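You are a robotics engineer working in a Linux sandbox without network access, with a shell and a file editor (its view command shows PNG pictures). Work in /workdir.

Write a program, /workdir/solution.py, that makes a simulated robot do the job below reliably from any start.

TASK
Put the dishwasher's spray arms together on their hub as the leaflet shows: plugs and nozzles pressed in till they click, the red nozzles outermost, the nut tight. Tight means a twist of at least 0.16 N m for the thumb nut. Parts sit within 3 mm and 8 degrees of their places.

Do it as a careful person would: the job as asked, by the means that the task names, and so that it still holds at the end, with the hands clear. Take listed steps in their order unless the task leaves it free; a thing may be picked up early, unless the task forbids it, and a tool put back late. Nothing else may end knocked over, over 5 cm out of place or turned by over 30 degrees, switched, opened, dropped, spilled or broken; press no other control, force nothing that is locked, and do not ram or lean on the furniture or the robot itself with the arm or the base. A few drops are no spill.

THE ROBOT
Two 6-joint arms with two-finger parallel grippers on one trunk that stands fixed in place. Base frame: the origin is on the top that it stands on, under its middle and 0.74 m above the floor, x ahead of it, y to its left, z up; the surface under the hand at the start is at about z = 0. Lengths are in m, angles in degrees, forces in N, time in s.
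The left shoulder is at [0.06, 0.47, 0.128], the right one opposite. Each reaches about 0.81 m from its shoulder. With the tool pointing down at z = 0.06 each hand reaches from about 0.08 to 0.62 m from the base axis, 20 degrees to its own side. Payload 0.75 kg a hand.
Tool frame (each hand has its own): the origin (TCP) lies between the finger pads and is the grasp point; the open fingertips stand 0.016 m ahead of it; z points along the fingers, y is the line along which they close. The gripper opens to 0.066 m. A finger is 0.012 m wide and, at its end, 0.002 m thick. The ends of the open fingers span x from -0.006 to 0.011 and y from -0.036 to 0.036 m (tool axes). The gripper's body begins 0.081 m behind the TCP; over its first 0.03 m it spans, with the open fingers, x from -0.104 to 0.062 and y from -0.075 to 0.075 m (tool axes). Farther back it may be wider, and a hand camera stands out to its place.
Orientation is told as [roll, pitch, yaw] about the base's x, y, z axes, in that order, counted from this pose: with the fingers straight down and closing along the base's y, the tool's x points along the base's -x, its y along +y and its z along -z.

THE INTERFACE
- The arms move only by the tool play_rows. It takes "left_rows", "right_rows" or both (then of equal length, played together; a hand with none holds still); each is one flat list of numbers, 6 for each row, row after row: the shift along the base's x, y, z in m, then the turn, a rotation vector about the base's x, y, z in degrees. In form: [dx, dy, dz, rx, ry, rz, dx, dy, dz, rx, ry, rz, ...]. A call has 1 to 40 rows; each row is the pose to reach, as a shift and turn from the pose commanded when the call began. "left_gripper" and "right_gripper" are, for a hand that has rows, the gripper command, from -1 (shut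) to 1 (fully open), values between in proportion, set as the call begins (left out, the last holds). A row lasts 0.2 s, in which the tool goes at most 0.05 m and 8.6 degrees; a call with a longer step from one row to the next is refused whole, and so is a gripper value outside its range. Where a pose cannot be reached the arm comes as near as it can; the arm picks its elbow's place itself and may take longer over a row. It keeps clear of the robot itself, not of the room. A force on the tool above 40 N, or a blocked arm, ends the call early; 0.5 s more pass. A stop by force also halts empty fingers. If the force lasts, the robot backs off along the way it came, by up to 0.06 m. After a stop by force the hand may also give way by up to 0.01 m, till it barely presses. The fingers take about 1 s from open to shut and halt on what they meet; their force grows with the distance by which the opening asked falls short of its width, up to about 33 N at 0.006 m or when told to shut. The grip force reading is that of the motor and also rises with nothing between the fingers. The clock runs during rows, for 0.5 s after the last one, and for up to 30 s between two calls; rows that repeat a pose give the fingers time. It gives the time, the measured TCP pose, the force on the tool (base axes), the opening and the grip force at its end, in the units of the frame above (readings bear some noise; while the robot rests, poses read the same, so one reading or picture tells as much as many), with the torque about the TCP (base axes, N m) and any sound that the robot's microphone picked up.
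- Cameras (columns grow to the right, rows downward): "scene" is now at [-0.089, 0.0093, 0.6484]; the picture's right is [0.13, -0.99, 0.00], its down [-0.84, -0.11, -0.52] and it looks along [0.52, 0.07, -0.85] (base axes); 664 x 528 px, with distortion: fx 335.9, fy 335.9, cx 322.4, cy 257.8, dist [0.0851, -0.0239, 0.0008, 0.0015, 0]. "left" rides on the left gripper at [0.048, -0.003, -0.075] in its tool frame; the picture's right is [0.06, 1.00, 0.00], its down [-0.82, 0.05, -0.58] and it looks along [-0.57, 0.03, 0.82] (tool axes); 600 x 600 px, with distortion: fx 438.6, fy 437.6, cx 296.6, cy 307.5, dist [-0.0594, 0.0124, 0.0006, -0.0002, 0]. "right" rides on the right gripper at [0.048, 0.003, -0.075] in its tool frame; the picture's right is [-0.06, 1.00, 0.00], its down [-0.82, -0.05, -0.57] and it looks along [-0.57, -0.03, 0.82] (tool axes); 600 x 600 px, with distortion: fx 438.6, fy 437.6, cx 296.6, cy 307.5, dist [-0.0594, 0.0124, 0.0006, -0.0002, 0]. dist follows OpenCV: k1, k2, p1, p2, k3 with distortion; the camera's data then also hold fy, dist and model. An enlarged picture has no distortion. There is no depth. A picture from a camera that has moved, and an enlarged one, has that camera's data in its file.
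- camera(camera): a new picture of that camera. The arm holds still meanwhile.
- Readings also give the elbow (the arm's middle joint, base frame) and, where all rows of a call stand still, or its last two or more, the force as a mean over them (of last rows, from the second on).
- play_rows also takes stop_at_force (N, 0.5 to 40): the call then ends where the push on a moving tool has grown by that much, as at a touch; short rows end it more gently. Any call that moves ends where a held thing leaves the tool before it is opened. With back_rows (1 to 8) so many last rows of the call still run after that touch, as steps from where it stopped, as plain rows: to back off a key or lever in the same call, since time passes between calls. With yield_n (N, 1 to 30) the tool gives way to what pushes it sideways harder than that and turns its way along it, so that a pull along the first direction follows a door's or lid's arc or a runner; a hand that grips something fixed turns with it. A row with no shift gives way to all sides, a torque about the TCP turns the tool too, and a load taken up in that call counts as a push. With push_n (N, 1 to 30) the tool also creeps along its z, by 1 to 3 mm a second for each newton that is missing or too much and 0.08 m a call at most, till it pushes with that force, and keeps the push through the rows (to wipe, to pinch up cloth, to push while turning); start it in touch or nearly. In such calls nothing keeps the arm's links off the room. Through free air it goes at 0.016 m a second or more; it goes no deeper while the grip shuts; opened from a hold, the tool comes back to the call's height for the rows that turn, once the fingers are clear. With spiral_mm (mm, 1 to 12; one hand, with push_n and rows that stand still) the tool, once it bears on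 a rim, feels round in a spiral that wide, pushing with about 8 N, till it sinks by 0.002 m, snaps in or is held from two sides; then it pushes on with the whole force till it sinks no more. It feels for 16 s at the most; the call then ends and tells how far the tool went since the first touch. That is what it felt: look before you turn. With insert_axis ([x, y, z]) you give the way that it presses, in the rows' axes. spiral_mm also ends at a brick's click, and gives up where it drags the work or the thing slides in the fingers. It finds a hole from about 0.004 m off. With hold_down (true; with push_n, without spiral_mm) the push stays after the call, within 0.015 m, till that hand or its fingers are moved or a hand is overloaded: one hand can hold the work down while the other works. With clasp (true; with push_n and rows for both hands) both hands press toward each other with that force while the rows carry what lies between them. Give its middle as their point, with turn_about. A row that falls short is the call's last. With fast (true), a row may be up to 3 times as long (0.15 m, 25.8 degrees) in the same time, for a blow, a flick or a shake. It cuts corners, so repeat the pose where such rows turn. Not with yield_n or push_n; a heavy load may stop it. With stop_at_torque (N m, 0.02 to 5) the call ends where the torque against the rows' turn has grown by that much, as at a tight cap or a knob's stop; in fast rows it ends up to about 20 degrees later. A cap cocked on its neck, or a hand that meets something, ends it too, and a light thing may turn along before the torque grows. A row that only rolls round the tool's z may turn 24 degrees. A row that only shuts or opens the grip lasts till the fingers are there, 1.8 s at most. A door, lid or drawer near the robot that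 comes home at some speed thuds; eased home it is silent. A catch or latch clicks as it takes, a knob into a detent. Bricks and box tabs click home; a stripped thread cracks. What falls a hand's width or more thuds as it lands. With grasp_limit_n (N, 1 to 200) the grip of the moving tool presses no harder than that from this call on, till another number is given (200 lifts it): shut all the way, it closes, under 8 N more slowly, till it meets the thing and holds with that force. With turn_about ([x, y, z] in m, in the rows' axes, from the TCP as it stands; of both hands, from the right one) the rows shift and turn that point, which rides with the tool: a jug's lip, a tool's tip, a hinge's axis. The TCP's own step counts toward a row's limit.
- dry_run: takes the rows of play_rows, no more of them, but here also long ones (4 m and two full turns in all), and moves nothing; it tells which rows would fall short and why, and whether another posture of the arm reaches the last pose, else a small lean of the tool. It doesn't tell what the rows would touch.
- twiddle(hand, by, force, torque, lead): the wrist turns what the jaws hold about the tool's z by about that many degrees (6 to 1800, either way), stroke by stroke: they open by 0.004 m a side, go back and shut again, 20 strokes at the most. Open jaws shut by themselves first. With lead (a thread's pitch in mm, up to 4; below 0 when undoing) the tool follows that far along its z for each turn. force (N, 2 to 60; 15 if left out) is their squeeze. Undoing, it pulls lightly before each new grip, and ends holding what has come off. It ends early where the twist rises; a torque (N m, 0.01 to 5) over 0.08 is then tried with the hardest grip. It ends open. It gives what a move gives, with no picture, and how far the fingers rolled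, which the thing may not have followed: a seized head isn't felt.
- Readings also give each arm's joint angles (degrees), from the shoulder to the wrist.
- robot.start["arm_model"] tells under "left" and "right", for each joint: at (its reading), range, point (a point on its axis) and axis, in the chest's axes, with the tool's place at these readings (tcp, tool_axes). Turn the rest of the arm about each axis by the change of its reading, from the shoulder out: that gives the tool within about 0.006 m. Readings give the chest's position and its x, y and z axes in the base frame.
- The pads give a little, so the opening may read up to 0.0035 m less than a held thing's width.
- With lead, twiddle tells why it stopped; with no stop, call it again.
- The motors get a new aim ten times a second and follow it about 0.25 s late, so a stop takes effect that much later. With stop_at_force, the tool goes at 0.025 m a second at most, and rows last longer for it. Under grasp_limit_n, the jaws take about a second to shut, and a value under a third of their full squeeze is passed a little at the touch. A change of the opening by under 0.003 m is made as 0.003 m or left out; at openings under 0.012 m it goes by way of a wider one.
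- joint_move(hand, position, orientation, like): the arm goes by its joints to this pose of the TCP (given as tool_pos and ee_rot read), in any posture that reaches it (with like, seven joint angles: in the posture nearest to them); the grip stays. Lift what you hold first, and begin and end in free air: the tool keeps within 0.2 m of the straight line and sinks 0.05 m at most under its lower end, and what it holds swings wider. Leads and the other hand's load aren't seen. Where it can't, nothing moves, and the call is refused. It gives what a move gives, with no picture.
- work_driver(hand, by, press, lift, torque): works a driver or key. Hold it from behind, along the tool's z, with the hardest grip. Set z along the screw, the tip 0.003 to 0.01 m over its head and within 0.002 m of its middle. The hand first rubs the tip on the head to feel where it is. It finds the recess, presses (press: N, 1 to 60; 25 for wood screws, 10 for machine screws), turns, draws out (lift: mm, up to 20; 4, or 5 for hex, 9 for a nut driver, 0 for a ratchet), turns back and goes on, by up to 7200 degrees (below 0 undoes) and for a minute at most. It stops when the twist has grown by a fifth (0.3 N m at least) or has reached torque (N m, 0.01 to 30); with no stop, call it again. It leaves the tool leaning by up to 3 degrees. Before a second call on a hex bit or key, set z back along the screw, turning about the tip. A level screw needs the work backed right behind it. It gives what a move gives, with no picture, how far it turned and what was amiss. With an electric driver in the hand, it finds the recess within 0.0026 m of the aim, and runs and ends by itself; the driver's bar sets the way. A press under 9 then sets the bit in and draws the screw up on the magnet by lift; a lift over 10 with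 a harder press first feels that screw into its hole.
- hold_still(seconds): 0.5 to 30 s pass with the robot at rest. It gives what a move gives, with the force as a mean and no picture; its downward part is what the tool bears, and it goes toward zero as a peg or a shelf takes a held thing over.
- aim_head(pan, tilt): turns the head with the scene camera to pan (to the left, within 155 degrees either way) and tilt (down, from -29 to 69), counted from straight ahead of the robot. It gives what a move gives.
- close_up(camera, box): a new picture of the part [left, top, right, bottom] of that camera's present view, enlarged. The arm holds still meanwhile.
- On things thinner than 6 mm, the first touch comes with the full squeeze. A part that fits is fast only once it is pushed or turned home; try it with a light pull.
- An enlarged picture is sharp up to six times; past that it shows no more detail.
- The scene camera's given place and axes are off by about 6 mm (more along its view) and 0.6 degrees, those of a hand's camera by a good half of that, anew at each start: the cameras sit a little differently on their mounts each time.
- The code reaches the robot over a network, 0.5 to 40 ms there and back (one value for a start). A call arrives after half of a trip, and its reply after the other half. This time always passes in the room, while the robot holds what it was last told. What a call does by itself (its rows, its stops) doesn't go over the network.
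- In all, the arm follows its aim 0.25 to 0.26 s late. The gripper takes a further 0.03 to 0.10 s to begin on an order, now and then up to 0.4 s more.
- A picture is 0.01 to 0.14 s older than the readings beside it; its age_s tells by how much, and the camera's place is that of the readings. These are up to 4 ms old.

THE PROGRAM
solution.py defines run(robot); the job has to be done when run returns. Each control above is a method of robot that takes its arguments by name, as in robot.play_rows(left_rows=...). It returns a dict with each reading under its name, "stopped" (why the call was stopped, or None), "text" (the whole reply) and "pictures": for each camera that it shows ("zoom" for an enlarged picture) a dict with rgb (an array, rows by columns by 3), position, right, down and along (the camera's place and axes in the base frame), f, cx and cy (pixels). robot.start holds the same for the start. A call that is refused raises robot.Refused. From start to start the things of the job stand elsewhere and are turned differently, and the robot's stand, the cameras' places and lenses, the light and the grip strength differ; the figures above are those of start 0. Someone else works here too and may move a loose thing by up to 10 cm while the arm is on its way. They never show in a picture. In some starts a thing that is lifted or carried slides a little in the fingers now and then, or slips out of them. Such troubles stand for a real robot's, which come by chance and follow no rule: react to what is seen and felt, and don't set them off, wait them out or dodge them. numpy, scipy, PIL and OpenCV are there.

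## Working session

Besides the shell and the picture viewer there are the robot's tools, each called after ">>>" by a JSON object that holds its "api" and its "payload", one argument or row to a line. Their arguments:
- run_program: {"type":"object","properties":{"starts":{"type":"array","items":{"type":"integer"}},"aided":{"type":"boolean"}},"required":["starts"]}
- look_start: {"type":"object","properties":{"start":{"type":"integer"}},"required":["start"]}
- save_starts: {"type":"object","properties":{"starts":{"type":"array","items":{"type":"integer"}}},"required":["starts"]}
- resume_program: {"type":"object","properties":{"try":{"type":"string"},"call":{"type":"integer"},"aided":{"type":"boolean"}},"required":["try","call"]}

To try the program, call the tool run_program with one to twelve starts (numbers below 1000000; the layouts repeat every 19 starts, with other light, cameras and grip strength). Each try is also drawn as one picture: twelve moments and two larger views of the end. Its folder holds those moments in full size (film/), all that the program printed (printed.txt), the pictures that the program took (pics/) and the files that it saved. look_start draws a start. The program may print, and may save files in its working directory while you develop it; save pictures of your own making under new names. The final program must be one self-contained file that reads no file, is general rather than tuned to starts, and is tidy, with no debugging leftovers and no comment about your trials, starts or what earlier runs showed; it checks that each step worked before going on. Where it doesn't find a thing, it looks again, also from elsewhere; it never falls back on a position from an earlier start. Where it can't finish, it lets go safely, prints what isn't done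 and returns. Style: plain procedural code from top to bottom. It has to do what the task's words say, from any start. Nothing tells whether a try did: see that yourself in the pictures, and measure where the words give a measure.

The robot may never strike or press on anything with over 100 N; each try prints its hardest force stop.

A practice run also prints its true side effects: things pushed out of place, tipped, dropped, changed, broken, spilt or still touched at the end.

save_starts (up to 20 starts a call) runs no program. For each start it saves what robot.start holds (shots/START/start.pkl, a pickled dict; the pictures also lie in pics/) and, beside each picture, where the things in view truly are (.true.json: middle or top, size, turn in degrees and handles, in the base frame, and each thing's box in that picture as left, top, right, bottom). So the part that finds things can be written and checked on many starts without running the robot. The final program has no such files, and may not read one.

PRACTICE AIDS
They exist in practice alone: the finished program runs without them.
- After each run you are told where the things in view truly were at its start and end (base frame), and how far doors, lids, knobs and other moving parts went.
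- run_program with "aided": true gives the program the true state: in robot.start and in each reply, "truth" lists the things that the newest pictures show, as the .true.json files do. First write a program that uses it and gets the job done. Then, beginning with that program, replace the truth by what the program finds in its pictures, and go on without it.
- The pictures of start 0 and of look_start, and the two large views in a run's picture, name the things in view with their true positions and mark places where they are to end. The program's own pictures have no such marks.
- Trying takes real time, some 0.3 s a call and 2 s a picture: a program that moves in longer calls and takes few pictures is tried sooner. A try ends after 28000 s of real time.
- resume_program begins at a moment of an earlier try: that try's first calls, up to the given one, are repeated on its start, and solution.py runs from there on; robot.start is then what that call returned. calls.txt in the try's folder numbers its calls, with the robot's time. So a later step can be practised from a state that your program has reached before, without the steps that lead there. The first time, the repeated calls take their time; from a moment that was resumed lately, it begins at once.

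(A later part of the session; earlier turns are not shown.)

>>> {"api": "run_program", "payload": {
  "starts": [19,21,22,23,25,27,29,30,32,34,36,37]
}}

```text
start 19: the program ran to its end; ended at 1255 s after 726 calls; force stops 0; side effects: none; picture: runs/034_start19/film.png
truly, at the start (base frame, m): spray arm hub middle [0.319, 0.113, 0.073], turned -174.0 degrees; bearing ring middle [0.259, 0.286, 0.01], turned -92.0 degrees; wide wash arm middle [0.335, 0.447, 0.019], turned -2.0 degrees; spacer bush middle [0.398, 0.28, 0.015], turned 166.0 degrees; narrow rinse arm middle [0.332, 0.362, 0.016], turned -2.0 degrees; flush plug middle [0.438, -0.138, 0.017], turned -84.0 degrees; flush plug middle [0.446, -0.218, 0.017], turned -84.0 degrees; white nozzle middle [0.254, -0.157, 0.018], turned -84.0 degrees; white nozzle middle [0.262, -0.237, 0.018], turned -84.0 degrees; white nozzle middle [0.36, -0.307, 0.018], turned -84.0 degrees; white nozzle middle [0.344, -0.148, 0.018], turned -84.0 degrees; red nozzle middle [0.261, -0.369, 0.014], turned -179.0 degrees; red nozzle middle [0.352, -0.228, 0.018], turned -84.0 degrees; thumb nut middle [0.455, -0.297, 0.015], turned -84.0 degrees; nozzle tray middle [0.362, -0.231, 0.007], turned -84.0 degrees; spray arm tray middle [0.332, 0.372, 0.006], turned -92.0 degrees
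truly, at the end (base frame, m): spray arm hub middle [0.26, -0.012, 0.073], turned -152.0 degrees; bearing ring middle [0.26, -0.012, 0.055], turned -97.0 degrees; wide wash arm middle [0.26, -0.012, 0.073], turned -30.0 degrees; spacer bush middle [0.26, -0.012, 0.097], turned 138.0 degrees; narrow rinse arm middle [0.26, -0.012, 0.118], turned -23.0 degrees; flush plug middle [0.159, 0.048, 0.082], turned -52.0 degrees; flush plug middle [0.362, -0.072, 0.082], turned -54.0 degrees; white nozzle middle [0.304, -0.031, 0.129], turned -80.0 degrees; white nozzle middle [0.216, 0.007, 0.129], turned -60.0 degrees; white nozzle middle [0.183, 0.022, 0.129], turned -33.0 degrees; white nozzle middle [0.337, -0.045, 0.13], turned -125.0 degrees; red nozzle middle [0.15, 0.036, 0.129], turned -86.0 degrees; red nozzle middle [0.37, -0.06, 0.129], turned -62.0 degrees; thumb nut middle [0.26, -0.012, 0.141], turned -44.0 degrees; blue t-shirt middle [0.478, -0.507, 0.049], its own corners (two of the hem, then the upper outer ends) [[0.596, -0.51, 0.007], [0.453, -0.521, 0.006], [0.593, -0.442, 0.006], [0.551, -0.571, 0.006]], the middle of its top edge [0.341, -0.484, 0.009], 12% lying open; spray arm tray middle [0.332, 0.372, 0.006], turned -92.0 degrees
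Trying again, as the hub is not where it was.
Trying again, as the red nozzle does not go onto its seat.
Trying again, as there is no way to put the red nozzle in place as it is held.
The spray arms are put together.
calls 726 sim 1254.8 real 1869

start 21: the program ran to its end; ended at 969 s after 597 calls; force stops 0; side effects: none; picture: runs/034_start21/film.png
truly, at the start (base frame, m): spray arm hub middle [0.351, 0.028, 0.073], turned -102.0 degrees; bearing ring middle [0.285, 0.231, 0.01], turned -90.0 degrees; wide wash arm middle [0.355, 0.394, 0.019], turned 0.0 degrees; spacer bush middle [0.377, 0.204, 0.015], turned 93.0 degrees; narrow rinse arm middle [0.355, 0.309, 0.016], turned 0.0 degrees; flush plug middle [0.438, -0.199, 0.017], turned -90.0 degrees; flush plug middle [0.438, -0.279, 0.017], turned -90.0 degrees; white nozzle middle [0.253, -0.2, 0.018], turned -90.0 degrees; white nozzle middle [0.253, -0.28, 0.018], turned -90.0 degrees; white nozzle middle [0.344, -0.36, 0.018], turned -90.0 degrees; white nozzle middle [0.343, -0.2, 0.018], turned -90.0 degrees; red nozzle middle [0.249, -0.408, 0.014], turned -105.0 degrees; red nozzle middle [0.343, -0.28, 0.018], turned -90.0 degrees; thumb nut middle [0.439, -0.359, 0.015], turned -90.0 degrees; blue t-shirt middle [0.478, -0.557, 0.049], its own corners (two of the hem, then the upper outer ends) [[0.596, -0.56, 0.007], [0.453, -0.571, 0.006], [0.593, -0.492, 0.006], [0.551, -0.621, 0.006]], the middle of its top edge [0.341, -0.534, 0.009], 12% lying open; nozzle tray middle [0.353, -0.285, 0.007], turned -90.0 degrees
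truly, at the end (base frame, m): spray arm hub middle [0.281, -0.038, 0.073], turned -99.0 degrees; bearing ring middle [0.281, -0.037, 0.055], turned -42.0 degrees; wide wash arm middle [0.281, -0.037, 0.073], turned -28.0 degrees; spacer bush middle [0.281, -0.038, 0.097], turned 79.0 degrees; narrow rinse arm middle [0.281, -0.037, 0.118], turned 141.0 degrees; flush plug middle [0.386, -0.093, 0.082], turned -70.0 degrees; flush plug middle [0.177, 0.018, 0.082], turned -58.0 degrees; white nozzle middle [0.244, -0.007, 0.129], turned -96.0 degrees; white nozzle middle [0.318, -0.067, 0.129], turned -160.0 degrees; white nozzle middle [0.347, -0.09, 0.129], turned -37.0 degrees; white nozzle middle [0.215, 0.015, 0.129], turned -97.0 degrees; red nozzle middle [0.375, -0.112, 0.129], turned -85.0 degrees; red nozzle middle [0.188, 0.038, 0.129], turned -70.0 degrees; thumb nut middle [0.281, -0.038, 0.141], turned -23.0 degrees; blue t-shirt middle [0.478, -0.557, 0.049], its own corners (two of the hem, then the upper outer ends) [[0.596, -0.56, 0.007], [0.453, -0.571, 0.006], [0.593, -0.492, 0.006], [0.551, -0.621, 0.006]], the middle of its top edge [0.341, -0.534, 0.009], 12% lying open; laundry basket middle [0.475, -0.554, 0.04], turned -90.0 degrees
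Trying again, as the narrow arm is not where it was.
The spray arms are put together.
calls 597 sim 968.5 real 1424

start 22: the program ran to its end; ended at 951 s after 590 calls; force stops 0; side effects: none; picture: runs/034_start22/film.png
truly, at the start (base frame, m): spray arm hub middle [0.392, 0.001, 0.073], turned -109.0 degrees; bearing ring middle [0.275, 0.242, 0.01], turned -91.0 degrees; wide wash arm middle [0.349, 0.403, 0.019], turned -1.0 degrees; spacer bush middle [0.427, 0.146, 0.01], turned 84.0 degrees; narrow rinse arm middle [0.347, 0.318, 0.016], turned -1.0 degrees; flush plug middle [0.482, -0.198, 0.017], turned -90.0 degrees; flush plug middle [0.482, -0.278, 0.017], turned -90.0 degrees; white nozzle middle [0.297, -0.197, 0.018], turned -90.0 degrees; white nozzle middle [0.297, -0.277, 0.018], turned -90.0 degrees; white nozzle middle [0.386, -0.358, 0.018], turned -90.0 degrees; white nozzle middle [0.387, -0.198, 0.018], turned -90.0 degrees; red nozzle middle [0.272, -0.379, 0.014], turned -61.0 degrees; red nozzle middle [0.387, -0.278, 0.018], turned -90.0 degrees; thumb nut middle [0.481, -0.358, 0.015], turned -90.0 degrees; nozzle tray middle [0.397, -0.283, 0.007], turned -90.0 degrees; spray arm tray middle [0.347, 0.328, 0.006], turned -91.0 degrees
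truly, at the end (base frame, m): spray arm hub middle [0.293, -0.029, 0.073], turned -109.0 degrees; bearing ring middle [0.293, -0.029, 0.055], turned -49.0 degrees; wide wash arm middle [0.293, -0.029, 0.073], turned -31.0 degrees; spacer bush middle [0.293, -0.029, 0.097], turned 68.0 degrees; narrow rinse arm middle [0.293, -0.029, 0.118], turned -32.0 degrees; flush plug middle [0.192, 0.032, 0.082], turned -63.0 degrees; flush plug middle [0.394, -0.09, 0.082], turned -60.0 degrees; white nozzle middle [0.252, -0.004, 0.129], turned -92.0 degrees; white nozzle middle [0.334, -0.054, 0.129], turned -78.0 degrees; white nozzle middle [0.222, 0.016, 0.129], turned -32.0 degrees; white nozzle middle [0.365, -0.073, 0.129], turned -32.0 degrees; red nozzle middle [0.192, 0.034, 0.129], turned -112.0 degrees; red nozzle middle [0.395, -0.092, 0.129], turned -62.0 degrees; thumb nut middle [0.293, -0.029, 0.141], turned -42.0 degrees; blue t-shirt middle [0.478, -0.556, 0.049], its own corners (two of the hem, then the upper outer ends) [[0.596, -0.56, 0.007], [0.453, -0.571, 0.006], [0.594, -0.492, 0.006], [0.552, -0.62, 0.006]], the middle of its top edge [0.341, -0.534, 0.009], 12% lying open; laundry basket middle [0.475, -0.554, 0.04], turned -90.0 degrees
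The spray arms are put together.
calls 590 sim 951.4 real 1333

start 23: the program ran to its end; ended at 1227 s after 786 calls; force stops 0; side effects: none; picture: runs/034_start23/film.png
truly, at the start (base frame, m): spray arm hub middle [0.384, -0.026, 0.073], turned -23.0 degrees; bearing ring middle [0.281, 0.188, 0.01], turned -82.0 degrees; wide wash arm middle [0.326, 0.36, 0.019], turned 8.0 degrees; spacer bush middle [0.429, 0.181, 0.015], turned -13.0 degrees; narrow rinse arm middle [0.339, 0.276, 0.016], turned 8.0 degrees; flush plug middle [0.46, -0.242, 0.017], turned -87.0 degrees; flush plug middle [0.464, -0.322, 0.017], turned -87.0 degrees; white nozzle middle [0.275, -0.25, 0.018], turned -87.0 degrees; white nozzle middle [0.279, -0.33, 0.018], turned -87.0 degrees; white nozzle middle [0.373, -0.406, 0.018], turned -87.0 degrees; white nozzle middle [0.365, -0.246, 0.018], turned -87.0 degrees; red nozzle middle [0.173, -0.379, 0.009], turned -116.0 degrees; red nozzle middle [0.369, -0.326, 0.018], turned -87.0 degrees; thumb nut middle [0.468, -0.402, 0.015], turned -87.0 degrees; nozzle tray middle [0.379, -0.331, 0.007], turned -87.0 degrees; spray arm tray middle [0.337, 0.286, 0.006], turned -82.0 degrees
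truly, at the end (base frame, m): spray arm hub middle [0.254, -0.029, 0.073], turned -37.0 degrees; bearing ring middle [0.254, -0.03, 0.055], turned -174.0 degrees; wide wash arm middle [0.254, -0.03, 0.073], turned -34.0 degrees; spacer bush middle [0.254, -0.03, 0.097], turned -46.0 degrees; narrow rinse arm middle [0.254, -0.03, 0.118], turned -36.0 degrees; flush plug middle [0.352, -0.095, 0.082], turned -60.0 degrees; flush plug middle [0.156, 0.035, 0.082], turned -61.0 degrees; white nozzle middle [0.215, -0.002, 0.129], turned -78.0 degrees; white nozzle middle [0.186, 0.019, 0.129], turned -66.0 degrees; white nozzle middle [0.322, -0.079, 0.129], turned -47.0 degrees; white nozzle middle [0.293, -0.058, 0.129], turned -79.0 degrees; red nozzle middle [0.156, 0.04, 0.128], turned -120.0 degrees; red nozzle middle [0.351, -0.1, 0.129], turned -64.0 degrees; thumb nut middle [0.254, -0.029, 0.141], turned -53.0 degrees; blue t-shirt middle [0.478, -0.607, 0.049], its own corners (two of the hem, then the upper outer ends) [[0.596, -0.61, 0.007], [0.453, -0.621, 0.006], [0.593, -0.542, 0.006], [0.551, -0.671, 0.006]], the middle of its top edge [0.341, -0.584, 0.009], 12% lying open; nozzle tray middle [0.379, -0.331, 0.007], turned -87.0 degrees
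The spray arms are put together.
calls 786 sim 1227.0 real 2045

start 25: the program ran to its end; ended at 975 s after 596 calls; force stops 0; side effects: none; picture: runs/034_start25/film.png
truly, at the start (base frame, m): spray arm hub middle [0.27, -0.067, 0.073], turned 130.0 degrees; bearing ring middle [0.244, 0.135, 0.01], turned -94.0 degrees; wide wash arm middle [0.324, 0.294, 0.019], turned -4.0 degrees; spacer bush middle [0.438, 0.125, 0.015], turned 120.0 degrees; narrow rinse arm middle [0.319, 0.209, 0.016], turned -4.0 degrees; flush plug middle [0.42, -0.274, 0.017], turned -81.0 degrees; flush plug middle [0.433, -0.353, 0.017], turned -81.0 degrees; white nozzle middle [0.237, -0.304, 0.018], turned -81.0 degrees; white nozzle middle [0.25, -0.383, 0.018], turned -81.0 degrees; white nozzle middle [0.352, -0.447, 0.018], turned -81.0 degrees; white nozzle middle [0.326, -0.29, 0.018], turned -81.0 degrees; red nozzle middle [0.249, -0.508, 0.014], turned -162.0 degrees; red nozzle middle [0.339, -0.369, 0.018], turned -81.0 degrees; thumb nut middle [0.446, -0.432, 0.015], turned -81.0 degrees; nozzle tray middle [0.35, -0.372, 0.007], turned -81.0 degrees; blue t-shirt middle [0.478, -0.656, 0.049], its own corners (two of the hem, then the upper outer ends) [[0.596, -0.66, 0.007], [0.453, -0.671, 0.006], [0.594, -0.592, 0.006], [0.552, -0.72, 0.006]], the middle of its top edge [0.341, -0.634, 0.009], 12% lying open
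truly, at the end (base frame, m): spray arm hub middle [0.273, -0.049, 0.073], turned 130.0 degrees; bearing ring middle [0.273, -0.049, 0.055], turned 180.0 degrees; wide wash arm middle [0.273, -0.049, 0.073], turned -29.0 degrees; spacer bush middle [0.273, -0.049, 0.097], turned 105.0 degrees; narrow rinse arm middle [0.273, -0.049, 0.118], turned -29.0 degrees; flush plug middle [0.376, -0.106, 0.082], turned -50.0 degrees; flush plug middle [0.17, 0.009, 0.082], turned -36.0 degrees; white nozzle middle [0.231, -0.026, 0.129], turned -63.0 degrees; white nozzle middle [0.347, -0.089, 0.129], turned -36.0 degrees; white nozzle middle [0.315, -0.072, 0.129], turned -19.0 degrees; white nozzle middle [0.199, -0.009, 0.129], turned -48.0 degrees; red nozzle middle [0.168, 0.009, 0.129], turned -107.0 degrees; red nozzle middle [0.378, -0.107, 0.129], turned -34.0 degrees; thumb nut middle [0.273, -0.049, 0.141], turned -12.0 degrees; nozzle tray middle [0.35, -0.372, 0.007], turned -81.0 degrees; blue t-shirt middle [0.478, -0.656, 0.049], its own corners (two of the hem, then the upper outer ends) [[0.596, -0.66, 0.007], [0.453, -0.671, 0.006], [0.594, -0.592, 0.006], [0.552, -0.72, 0.006]], the middle of its top edge [0.341, -0.634, 0.009], 12% lying open
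The spray arms are put together.
calls 596 sim 975.0 real 1493

start 27: the program ran to its end; ended at 1052 s after 640 calls; force stops 0; side effects: none; picture: runs/034_start27/film.png
truly, at the start (base frame, m): spray arm hub middle [0.389, -0.119, 0.073], turned -83.0 degrees; bearing ring middle [0.262, 0.138, 0.01], turned -82.0 degrees; wide wash arm middle [0.308, 0.309, 0.019], turned 8.0 degrees; spacer bush middle [0.447, 0.143, 0.015], turned 73.0 degrees; narrow rinse arm middle [0.32, 0.225, 0.016], turned 8.0 degrees; flush plug middle [0.43, -0.302, 0.017], turned -91.0 degrees; flush plug middle [0.428, -0.381, 0.017], turned -91.0 degrees; white nozzle middle [0.245, -0.297, 0.018], turned -91.0 degrees; white nozzle middle [0.243, -0.377, 0.018], turned -91.0 degrees; white nozzle middle [0.331, -0.459, 0.018], turned -91.0 degrees; white nozzle middle [0.335, -0.299, 0.018], turned -91.0 degrees; red nozzle middle [0.256, -0.485, 0.014], turned -132.0 degrees; red nozzle middle [0.333, -0.379, 0.018], turned -91.0 degrees; thumb nut middle [0.426, -0.461, 0.015], turned -91.0 degrees; spray arm tray middle [0.319, 0.235, 0.006], turned -82.0 degrees; spray arm leaflet middle [0.628, 0.249, 0.133], turned -92.0 degrees
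truly, at the end (base frame, m): spray arm hub middle [0.291, -0.038, 0.073], turned -82.0 degrees; bearing ring middle [0.291, -0.039, 0.055], turned -37.0 degrees; wide wash arm middle [0.291, -0.038, 0.073], turned 149.0 degrees; spacer bush middle [0.291, -0.038, 0.097], turned 40.0 degrees; narrow rinse arm middle [0.292, -0.038, 0.118], turned -34.0 degrees; flush plug middle [0.19, 0.022, 0.082], turned -47.0 degrees; flush plug middle [0.393, -0.098, 0.082], turned -46.0 degrees; white nozzle middle [0.222, 0.008, 0.129], turned -170.0 degrees; white nozzle middle [0.332, -0.065, 0.129], turned -112.0 degrees; white nozzle middle [0.252, -0.012, 0.129], turned -36.0 degrees; white nozzle middle [0.362, -0.085, 0.129], turned -66.0 degrees; red nozzle middle [0.192, 0.028, 0.129], turned -132.0 degrees; red nozzle middle [0.391, -0.105, 0.129], turned -50.0 degrees; thumb nut middle [0.291, -0.038, 0.141], turned -37.0 degrees; nozzle tray middle [0.343, -0.384, 0.007], turned -91.0 degrees; blue t-shirt middle [0.478, -0.657, 0.049], its own corners (two of the hem, then the upper outer ends) [[0.596, -0.66, 0.007], [0.453, -0.671, 0.006], [0.593, -0.592, 0.006], [0.551, -0.721, 0.006]], the middle of its top edge [0.341, -0.634, 0.009], 12% lying open
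Trying again, as something is in the right hand's way.
The spray arms are put together.
calls 640 sim 1051.5 real 1541

start 29: the program ran to its end; ended at 951 s after 600 calls; force stops 0; side effects: none; picture: runs/034_start29/film.png
truly, at the start (base frame, m): spray arm hub middle [0.296, -0.095, 0.073], turned -74.0 degrees; bearing ring middle [0.231, 0.139, 0.01], turned -90.0 degrees; wide wash arm middle [0.301, 0.301, 0.019], turned 0.0 degrees; spacer bush middle [0.429, 0.126, 0.015], turned -85.0 degrees; narrow rinse arm middle [0.301, 0.216, 0.016], turned 0.0 degrees; flush plug middle [0.456, -0.295, 0.017], turned -88.0 degrees; flush plug middle [0.459, -0.375, 0.017], turned -88.0 degrees; white nozzle middle [0.271, -0.303, 0.018], turned -88.0 degrees; white nozzle middle [0.274, -0.383, 0.018], turned -88.0 degrees; white nozzle middle [0.368, -0.459, 0.018], turned -88.0 degrees; white nozzle middle [0.361, -0.299, 0.018], turned -88.0 degrees; red nozzle middle [0.239, -0.503, 0.014], turned -84.0 degrees; red nozzle middle [0.364, -0.379, 0.018], turned -88.0 degrees; thumb nut middle [0.463, -0.455, 0.015], turned -88.0 degrees; nozzle tray middle [0.374, -0.384, 0.007], turned -88.0 degrees; spray arm leaflet middle [0.598, 0.247, 0.133], turned -84.0 degrees
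truly, at the end (base frame, m): spray arm hub middle [0.274, -0.056, 0.073], turned -73.0 degrees; bearing ring middle [0.274, -0.056, 0.055], turned -175.0 degrees; wide wash arm middle [0.274, -0.056, 0.073], turned 154.0 degrees; spacer bush middle [0.274, -0.056, 0.097], turned -86.0 degrees; narrow rinse arm middle [0.274, -0.056, 0.118], turned 154.0 degrees; flush plug middle [0.168, -0.004, 0.082], turned -40.0 degrees; flush plug middle [0.38, -0.108, 0.082], turned -38.0 degrees; white nozzle middle [0.231, -0.034, 0.129], turned -66.0 degrees; white nozzle middle [0.317, -0.077, 0.129], turned -55.0 degrees; white nozzle middle [0.198, -0.018, 0.129], turned -23.0 degrees; white nozzle middle [0.349, -0.093, 0.129], turned -55.0 degrees; red nozzle middle [0.381, -0.109, 0.129], turned -122.0 degrees; red nozzle middle [0.166, -0.002, 0.129], turned -25.0 degrees; thumb nut middle [0.274, -0.056, 0.141], turned -15.0 degrees; nozzle tray middle [0.374, -0.384, 0.007], turned -88.0 degrees; blue t-shirt middle [0.478, -0.657, 0.049], its own corners (two of the hem, then the upper outer ends) [[0.596, -0.66, 0.007], [0.453, -0.671, 0.006], [0.593, -0.592, 0.006], [0.551, -0.721, 0.006]], the middle of its top edge [0.341, -0.634, 0.009], 12% lying open
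The spray arms are put together.
calls 600 sim 951.4 real 1435

start 30: the program ran to its end; ended at 1031 s after 632 calls; force stops 0; side effects: none; picture: runs/034_start30/film.png
truly, at the start (base frame, m): spray arm hub middle [0.393, -0.054, 0.073], turned -106.0 degrees; bearing ring middle [0.25, 0.125, 0.01], turned -88.0 degrees; wide wash arm middle [0.316, 0.29, 0.019], turned 2.0 degrees; spacer bush middle [0.382, 0.109, 0.015], turned -150.0 degrees; narrow rinse arm middle [0.318, 0.205, 0.016], turned 2.0 degrees; flush plug middle [0.445, -0.294, 0.017], turned -90.0 degrees; flush plug middle [0.445, -0.374, 0.017], turned -90.0 degrees; white nozzle middle [0.26, -0.294, 0.018], turned -90.0 degrees; white nozzle middle [0.26, -0.374, 0.018], turned -90.0 degrees; white nozzle middle [0.35, -0.454, 0.018], turned -90.0 degrees; white nozzle middle [0.35, -0.294, 0.018], turned -90.0 degrees; red nozzle middle [0.266, -0.498, 0.014], turned 60.0 degrees; red nozzle middle [0.35, -0.374, 0.018], turned -90.0 degrees; thumb nut middle [0.445, -0.454, 0.015], turned -90.0 degrees; nozzle tray middle [0.36, -0.379, 0.007], turned -90.0 degrees; spray arm tray middle [0.318, 0.215, 0.006], turned -88.0 degrees
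truly, at the end (base frame, m): spray arm hub middle [0.264, -0.034, 0.073], turned -105.0 degrees; bearing ring middle [0.264, -0.034, 0.055], turned -45.0 degrees; wide wash arm middle [0.264, -0.034, 0.073], turned -32.0 degrees; spacer bush middle [0.264, -0.034, 0.097], turned 177.0 degrees; narrow rinse arm middle [0.264, -0.034, 0.118], turned -28.0 degrees; flush plug middle [0.364, -0.097, 0.082], turned -46.0 degrees; flush plug middle [0.164, 0.028, 0.082], turned -47.0 degrees; white nozzle middle [0.307, -0.057, 0.129], turned -58.0 degrees; white nozzle middle [0.19, 0.005, 0.129], turned -13.0 degrees; white nozzle middle [0.222, -0.012, 0.129], turned -28.0 degrees; white nozzle middle [0.338, -0.074, 0.129], turned -57.0 degrees; red nozzle middle [0.158, 0.022, 0.129], turned -90.0 degrees; red nozzle middle [0.37, -0.09, 0.129], turned -43.0 degrees; thumb nut middle [0.264, -0.034, 0.141], turned -22.0 degrees; nozzle tray middle [0.36, -0.379, 0.007], turned -90.0 degrees; blue t-shirt middle [0.478, -0.656, 0.049], its own corners (two of the hem, then the upper outer ends) [[0.596, -0.66, 0.007], [0.453, -0.671, 0.006], [0.594, -0.592, 0.006], [0.552, -0.72, 0.006]], the middle of its top edge [0.341, -0.634, 0.009], 12% lying open
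The spray arms are put together.
calls 632 sim 1031.3 real 1545

start 32: the program ran to its end; ended at 609 s after 319 calls; force stops 0; side effects: none; picture: runs/034_start32/film.png
truly, at the start (base frame, m): spray arm hub middle [0.309, 0.037, 0.073], turned -87.0 degrees; bearing ring middle [0.27, 0.243, 0.01], turned -87.0 degrees; wide wash arm middle [0.333, 0.409, 0.019], turned 3.0 degrees; spacer bush middle [0.391, 0.267, 0.015], turned 19.0 degrees; narrow rinse arm middle [0.337, 0.324, 0.016], turned 3.0 degrees; flush plug middle [0.43, -0.169, 0.017], turned -79.0 degrees; flush plug middle [0.446, -0.247, 0.017], turned -79.0 degrees; white nozzle middle [0.248, -0.205, 0.018], turned -79.0 degrees; white nozzle middle [0.264, -0.284, 0.018], turned -79.0 degrees; white nozzle middle [0.368, -0.344, 0.018], turned -79.0 degrees; white nozzle middle [0.337, -0.187, 0.018], turned -79.0 degrees; red nozzle middle [0.235, -0.383, 0.014], turned 84.0 degrees; red nozzle middle [0.352, -0.266, 0.018], turned -79.0 degrees; thumb nut middle [0.461, -0.325, 0.015], turned -79.0 degrees; nozzle tray middle [0.363, -0.269, 0.007], turned -79.0 degrees; spray arm tray middle [0.336, 0.334, 0.006], turned -87.0 degrees
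truly, at the end (base frame, m): spray arm hub middle [0.154, -0.013, 0.073], turned -85.0 degrees; bearing ring middle [0.153, -0.013, 0.055], turned -42.0 degrees; wide wash arm middle [0.333, 0.408, 0.019], turned 1.0 degrees; spacer bush middle [0.392, 0.267, 0.015], turned 19.0 degrees; narrow rinse arm middle [0.337, 0.324, 0.016], turned 3.0 degrees; flush plug middle [0.43, -0.169, 0.017], turned -79.0 degrees; flush plug middle [0.446, -0.247, 0.017], turned -79.0 degrees; white nozzle middle [0.248, -0.205, 0.018], turned -79.0 degrees; white nozzle middle [0.264, -0.284, 0.018], turned -79.0 degrees; white nozzle middle [0.368, -0.344, 0.018], turned -79.0 degrees; white nozzle middle [0.337, -0.187, 0.018], turned -79.0 degrees; red nozzle middle [0.235, -0.383, 0.014], turned 84.0 degrees; red nozzle middle [0.352, -0.266, 0.018], turned -79.0 degrees; thumb nut middle [0.461, -0.325, 0.015], turned -79.0 degrees; blue t-shirt middle [0.478, -0.557, 0.049], its own corners (two of the hem, then the upper outer ends) [[0.596, -0.56, 0.007], [0.453, -0.571, 0.006], [0.593, -0.492, 0.006], [0.551, -0.621, 0.006]], the middle of its top edge [0.341, -0.534, 0.009], 12% lying open; laundry basket middle [0.475, -0.554, 0.04], turned -90.0 degrees
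Trying again, as the hub is not where it was.
Trying again, as the wide arm hangs on the spindle.
Trying again, as the wide arm hangs on the spindle.
Trying again, as the wide arm hangs on the spindle.
Trying again, as the wide arm hangs on the spindle.
Trying again, as the wide arm hangs on the spindle.
Trying again, as the wide arm hangs on the spindle.
Trying again, as the wide arm hangs on the spindle.
Trying again, as the wide arm hangs on the spindle.
Giving up: the tries are used up.
Not fitted: wide arm, plug, plug, spacer, narrow arm, nut, white nozzle, white nozzle, white nozzle, white nozzle, red nozzle, red nozzle
calls 319 sim 609.5 real 723

start 34: the program ran to its end; ended at 1129 s after 677 calls; force stops 0; side effects: none; picture: runs/034_start34/film.png
truly, at the start (base frame, m): spray arm hub middle [0.348, 0.021, 0.073], turned -163.0 degrees; bearing ring middle [0.285, 0.281, 0.01], turned -90.0 degrees; wide wash arm middle [0.355, 0.444, 0.019], turned 0.0 degrees; spacer bush middle [0.392, 0.247, 0.015], turned -134.0 degrees; narrow rinse arm middle [0.355, 0.359, 0.016], turned 0.0 degrees; flush plug middle [0.451, -0.157, 0.017], turned -91.0 degrees; flush plug middle [0.449, -0.237, 0.017], turned -91.0 degrees; white nozzle middle [0.266, -0.153, 0.018], turned -91.0 degrees; white nozzle middle [0.264, -0.233, 0.018], turned -91.0 degrees; white nozzle middle [0.352, -0.315, 0.018], turned -91.0 degrees; white nozzle middle [0.356, -0.155, 0.018], turned -91.0 degrees; red nozzle middle [0.224, -0.303, 0.014], turned -110.0 degrees; red nozzle middle [0.354, -0.235, 0.018], turned -91.0 degrees; thumb nut middle [0.447, -0.317, 0.015], turned -91.0 degrees; nozzle tray middle [0.364, -0.241, 0.007], turned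 -91.0 degrees; blue t-shirt middle [0.478, -0.507, 0.049], its own corners (two of the hem, then the upper outer ends) [[0.596, -0.51, 0.007], [0.453, -0.521, 0.006], [0.593, -0.442, 0.006], [0.551, -0.571, 0.006]], the middle of its top edge [0.341, -0.484, 0.009], 12% lying open
truly, at the end (base frame, m): spray arm hub middle [0.26, -0.002, 0.073], turned -159.0 degrees; bearing ring middle [0.26, -0.002, 0.055], turned -89.0 degrees; wide wash arm middle [0.26, -0.002, 0.073], turned -27.0 degrees; spacer bush middle [0.26, -0.002, 0.097], turned -118.0 degrees; narrow rinse arm middle [0.26, -0.002, 0.118], turned -22.0 degrees; flush plug middle [0.365, -0.056, 0.082], turned -71.0 degrees; flush plug middle [0.156, 0.052, 0.082], turned -29.0 degrees; white nozzle middle [0.305, -0.02, 0.129], turned -80.0 degrees; white nozzle middle [0.216, 0.016, 0.129], turned -68.0 degrees; white nozzle middle [0.182, 0.029, 0.129], turned -23.0 degrees; white nozzle middle [0.338, -0.033, 0.129], turned -128.0 degrees; red nozzle middle [0.149, 0.042, 0.129], turned -75.0 degrees; red nozzle middle [0.372, -0.046, 0.129], turned -68.0 degrees; thumb nut middle [0.26, -0.002, 0.141], turned -35.0 degrees; blue t-shirt middle [0.478, -0.507, 0.049], its own corners (two of the hem, then the upper outer ends) [[0.596, -0.51, 0.007], [0.453, -0.521, 0.006], [0.593, -0.442, 0.006], [0.551, -0.571, 0.006]], the middle of its top edge [0.341, -0.484, 0.009], 12% lying open; laundry basket middle [0.475, -0.504, 0.04], turned -90.0 degrees
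Trying again, as the red nozzle does not go onto its seat.
Trying again, as there is no way to put the red nozzle in place as it is held.
The spray arms are put together.
calls 677 sim 1129.2 real 1807

start 36: the program ran to its end; ended at 974 s after 569 calls; force stops 0; side effects: none; picture: runs/034_start36/film.png
truly, at the start (base frame, m): spray arm hub middle [0.348, -0.054, 0.073], turned 124.0 degrees; bearing ring middle [0.263, 0.188, 0.01], turned -85.0 degrees; wide wash arm middle [0.319, 0.356, 0.019], turned 5.0 degrees; spacer bush middle [0.452, 0.206, 0.015], turned 115.0 degrees; narrow rinse arm middle [0.327, 0.271, 0.016], turned 5.0 degrees; flush plug middle [0.443, -0.255, 0.017], turned -89.0 degrees; flush plug middle [0.444, -0.335, 0.017], turned -89.0 degrees; white nozzle middle [0.258, -0.257, 0.018], turned -89.0 degrees; white nozzle middle [0.259, -0.337, 0.018], turned -89.0 degrees; white nozzle middle [0.35, -0.416, 0.018], turned -89.0 degrees; white nozzle middle [0.348, -0.256, 0.018], turned -89.0 degrees; red nozzle middle [0.18, -0.423, 0.009], turned -104.0 degrees; red nozzle middle [0.349, -0.336, 0.018], turned -89.0 degrees; thumb nut middle [0.445, -0.415, 0.015], turned -89.0 degrees; nozzle tray middle [0.359, -0.341, 0.007], turned -89.0 degrees; spray arm tray middle [0.326, 0.281, 0.006], turned -85.0 degrees
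truly, at the end (base frame, m): spray arm hub middle [0.264, -0.03, 0.073], turned 103.0 degrees; bearing ring middle [0.264, -0.029, 0.055], turned -40.0 degrees; wide wash arm middle [0.264, -0.03, 0.073], turned -31.0 degrees; spacer bush middle [0.264, -0.03, 0.097], turned 70.0 degrees; narrow rinse arm middle [0.264, -0.03, 0.118], turned -31.0 degrees; flush plug middle [0.366, -0.09, 0.082], turned -60.0 degrees; flush plug middle [0.163, 0.03, 0.082], turned -61.0 degrees; white nozzle middle [0.305, -0.055, 0.129], turned -76.0 degrees; white nozzle middle [0.336, -0.073, 0.129], turned -122.0 degrees; white nozzle middle [0.223, -0.005, 0.129], turned -31.0 degrees; white nozzle middle [0.193, 0.014, 0.129], turned -76.0 degrees; red nozzle middle [0.162, 0.032, 0.13], turned -142.0 degrees; red nozzle middle [0.367, -0.092, 0.129], turned -62.0 degrees; thumb nut middle [0.264, -0.03, 0.141], turned -21.0 degrees; nozzle tray middle [0.359, -0.341, 0.007], turned -89.0 degrees; blue t-shirt middle [0.478, -0.606, 0.049], its own corners (two of the hem, then the upper outer ends) [[0.596, -0.61, 0.007], [0.453, -0.621, 0.006], [0.594, -0.542, 0.006], [0.552, -0.67, 0.006]], the middle of its top edge [0.341, -0.584, 0.009], 12% lying open
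Trying again, as the hub is not where it was.
The spray arms are put together.
calls 569 sim 973.8 real 1340

start 37: the program ran to its end; ended at 982 s after 583 calls; force stops 0; side effects: none; picture: runs/034_start37/film.png
truly, at the start (base frame, m): spray arm hub middle [0.379, -0.005, 0.073], turned 104.0 degrees; bearing ring middle [0.274, 0.238, 0.01], turned -87.0 degrees; wide wash arm middle [0.334, 0.405, 0.019], turned 3.0 degrees; spacer bush middle [0.412, 0.21, 0.015], turned -69.0 degrees; narrow rinse arm middle [0.339, 0.32, 0.016], turned 3.0 degrees; flush plug middle [0.453, -0.197, 0.017], turned -87.0 degrees; flush plug middle [0.458, -0.277, 0.017], turned -87.0 degrees; white nozzle middle [0.269, -0.207, 0.018], turned -87.0 degrees; white nozzle middle [0.273, -0.287, 0.018], turned -87.0 degrees; white nozzle middle [0.367, -0.362, 0.018], turned -87.0 degrees; white nozzle middle [0.359, -0.202, 0.018], turned -87.0 degrees; red nozzle middle [0.167, -0.4, 0.009], turned -117.0 degrees; red nozzle middle [0.363, -0.282, 0.018], turned -87.0 degrees; thumb nut middle [0.462, -0.357, 0.015], turned -87.0 degrees; nozzle tray middle [0.373, -0.286, 0.007], turned -87.0 degrees; blue t-shirt middle [0.478, -0.557, 0.049], its own corners (two of the hem, then the upper outer ends) [[0.596, -0.56, 0.007], [0.453, -0.571, 0.006], [0.593, -0.492, 0.006], [0.551, -0.621, 0.006]], the middle of its top edge [0.341, -0.534, 0.009], 12% lying open
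truly, at the end (base frame, m): spray arm hub middle [0.273, -0.03, 0.073], turned 94.0 degrees; bearing ring middle [0.273, -0.03, 0.055], turned -57.0 degrees; wide wash arm middle [0.274, -0.03, 0.073], turned -28.0 degrees; spacer bush middle [0.273, -0.03, 0.097], turned -67.0 degrees; narrow rinse arm middle [0.274, -0.03, 0.118], turned -29.0 degrees; flush plug middle [0.378, -0.085, 0.082], turned -54.0 degrees; flush plug middle [0.169, 0.025, 0.082], turned -57.0 degrees; white nozzle middle [0.316, -0.053, 0.129], turned -86.0 degrees; white nozzle middle [0.231, -0.007, 0.129], turned -72.0 degrees; white nozzle middle [0.2, 0.011, 0.129], turned -42.0 degrees; white nozzle middle [0.347, -0.07, 0.129], turned -41.0 degrees; red nozzle middle [0.169, 0.028, 0.129], turned -152.0 degrees; red nozzle middle [0.379, -0.087, 0.129], turned -58.0 degrees; thumb nut middle [0.273, -0.03, 0.141], turned -32.0 degrees; blue t-shirt middle [0.478, -0.557, 0.049], its own corners (two of the hem, then the upper outer ends) [[0.596, -0.56, 0.007], [0.453, -0.571, 0.006], [0.593, -0.492, 0.006], [0.551, -0.621, 0.006]], the middle of its top edge [0.341, -0.534, 0.009], 12% lying open; laundry basket middle [0.475, -0.554, 0.04], turned -90.0 degrees
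The spray arms are put together.
calls 583 sim 982.2 real 1418
```

```bash
cd /workdir; mkdir -p bak/034; cp -r src/* bak/034/; cp solution.py bak/034/; ls; ls src; wc -l src/*.py; ls runs | tail -15
```

```text
__pycache__
bak
dev
pics
runs
shots
solution.py
src
start0
a_base.py
b_shapes.py
c_see.py
crop.py
d_arm.py
dev.sh
e_look.py
ed.py
f_plan.py
g_hands.py
h_job.py
hubfit.py
last.sh
lib.py
mk.sh
mkcp.py
nutcrop.py
old
plot.py
t1.py
t10.py
t10b.py
t11.py
t12.py
t13.py
t14.py
t15.py
t16.py
t17.py
t18.py
t19.py
t2.py
t20.py
t21.py
t22.py
t23.py
t24.py
t25.py
t26.py
t27.py
t28.py
t29.py
t3.py
t30.py
t31.py
t32.py
t33.py
t34.py
t35.py
t36.py
t37.py
t38.py
t39.py
t4.py
t40.py
t5.py
t6.py
t7.py
t8.py
t9.py
v.py
x_collect.py
x_collect2.py
x_dev.py
x_e1.py
x_e2.py
x_e3.py
x_e4.py
x_e5.py
x_main.py
    74 src/a_base.py
   107 src/b_shapes.py
   212 src/c_see.py
    10 src/crop.py
   295 src/d_arm.py
   304 src/e_look.py
     9 src/ed.py
   169 src/f_plan.py
   295 src/g_hands.py
   294 src/h_job.py
    14 src/hubfit.py
    62 src/lib.py
     7 src/mkcp.py
    14 src/nutcrop.py
    13 src/plot.py
    10 src/t1.py
    75 src/t10.py
    80 src/t10b.py
    17 src/t11.py
    19 src/t12.py
    23 src/t13.py
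    34 src/t14.py
    26 src/t15.py
    11 src/t16.py
    11 src/t17.py
    11 src/t18.py
    27 src/t19.py
    23 src/t2.py
    19 src/t20.py
    11 src/t21.py
    22 src/t22.py
    19 src/t23.py
    28 src/t24.py
    34 src/t25.py
    28 src/t26.py
    20 src/t27.py
    28 src/t28.py
    14 src/t29.py
    14 src/t3.py
    21 src/t30.py
    14 src/t31.py
    15 src/t32.py
    16 src/t33.py
    14 src/t34.py
    19 src/t35.py
    13 src/t36.py
    16 src/t37.py
    18 src/t38.py
    17 src/t39.py
    12 src/t4.py
    14 src/t40.py
    19 src/t5.py
    20 src/t6.py
    16 src/t7.py
    17 src/t8.py
    13 src/t9.py
    16 src/v.py
    32 src/x_collect.py
    33 src/x_collect2.py
    53 src/x_dev.py
    16 src/x_e1.py
    21 src/x_e2.py
    16 src/x_e3.py
    23 src/x_e4.py
    27 src/x_e5.py
    10 src/x_main.py
  3004 total
031_start17
032_start17
033_start17
034_start19
034_start21
034_start22
034_start23
034_start25
034_start27
034_start29
034_start30
034_start32
034_start34
034_start36
034_start37
```

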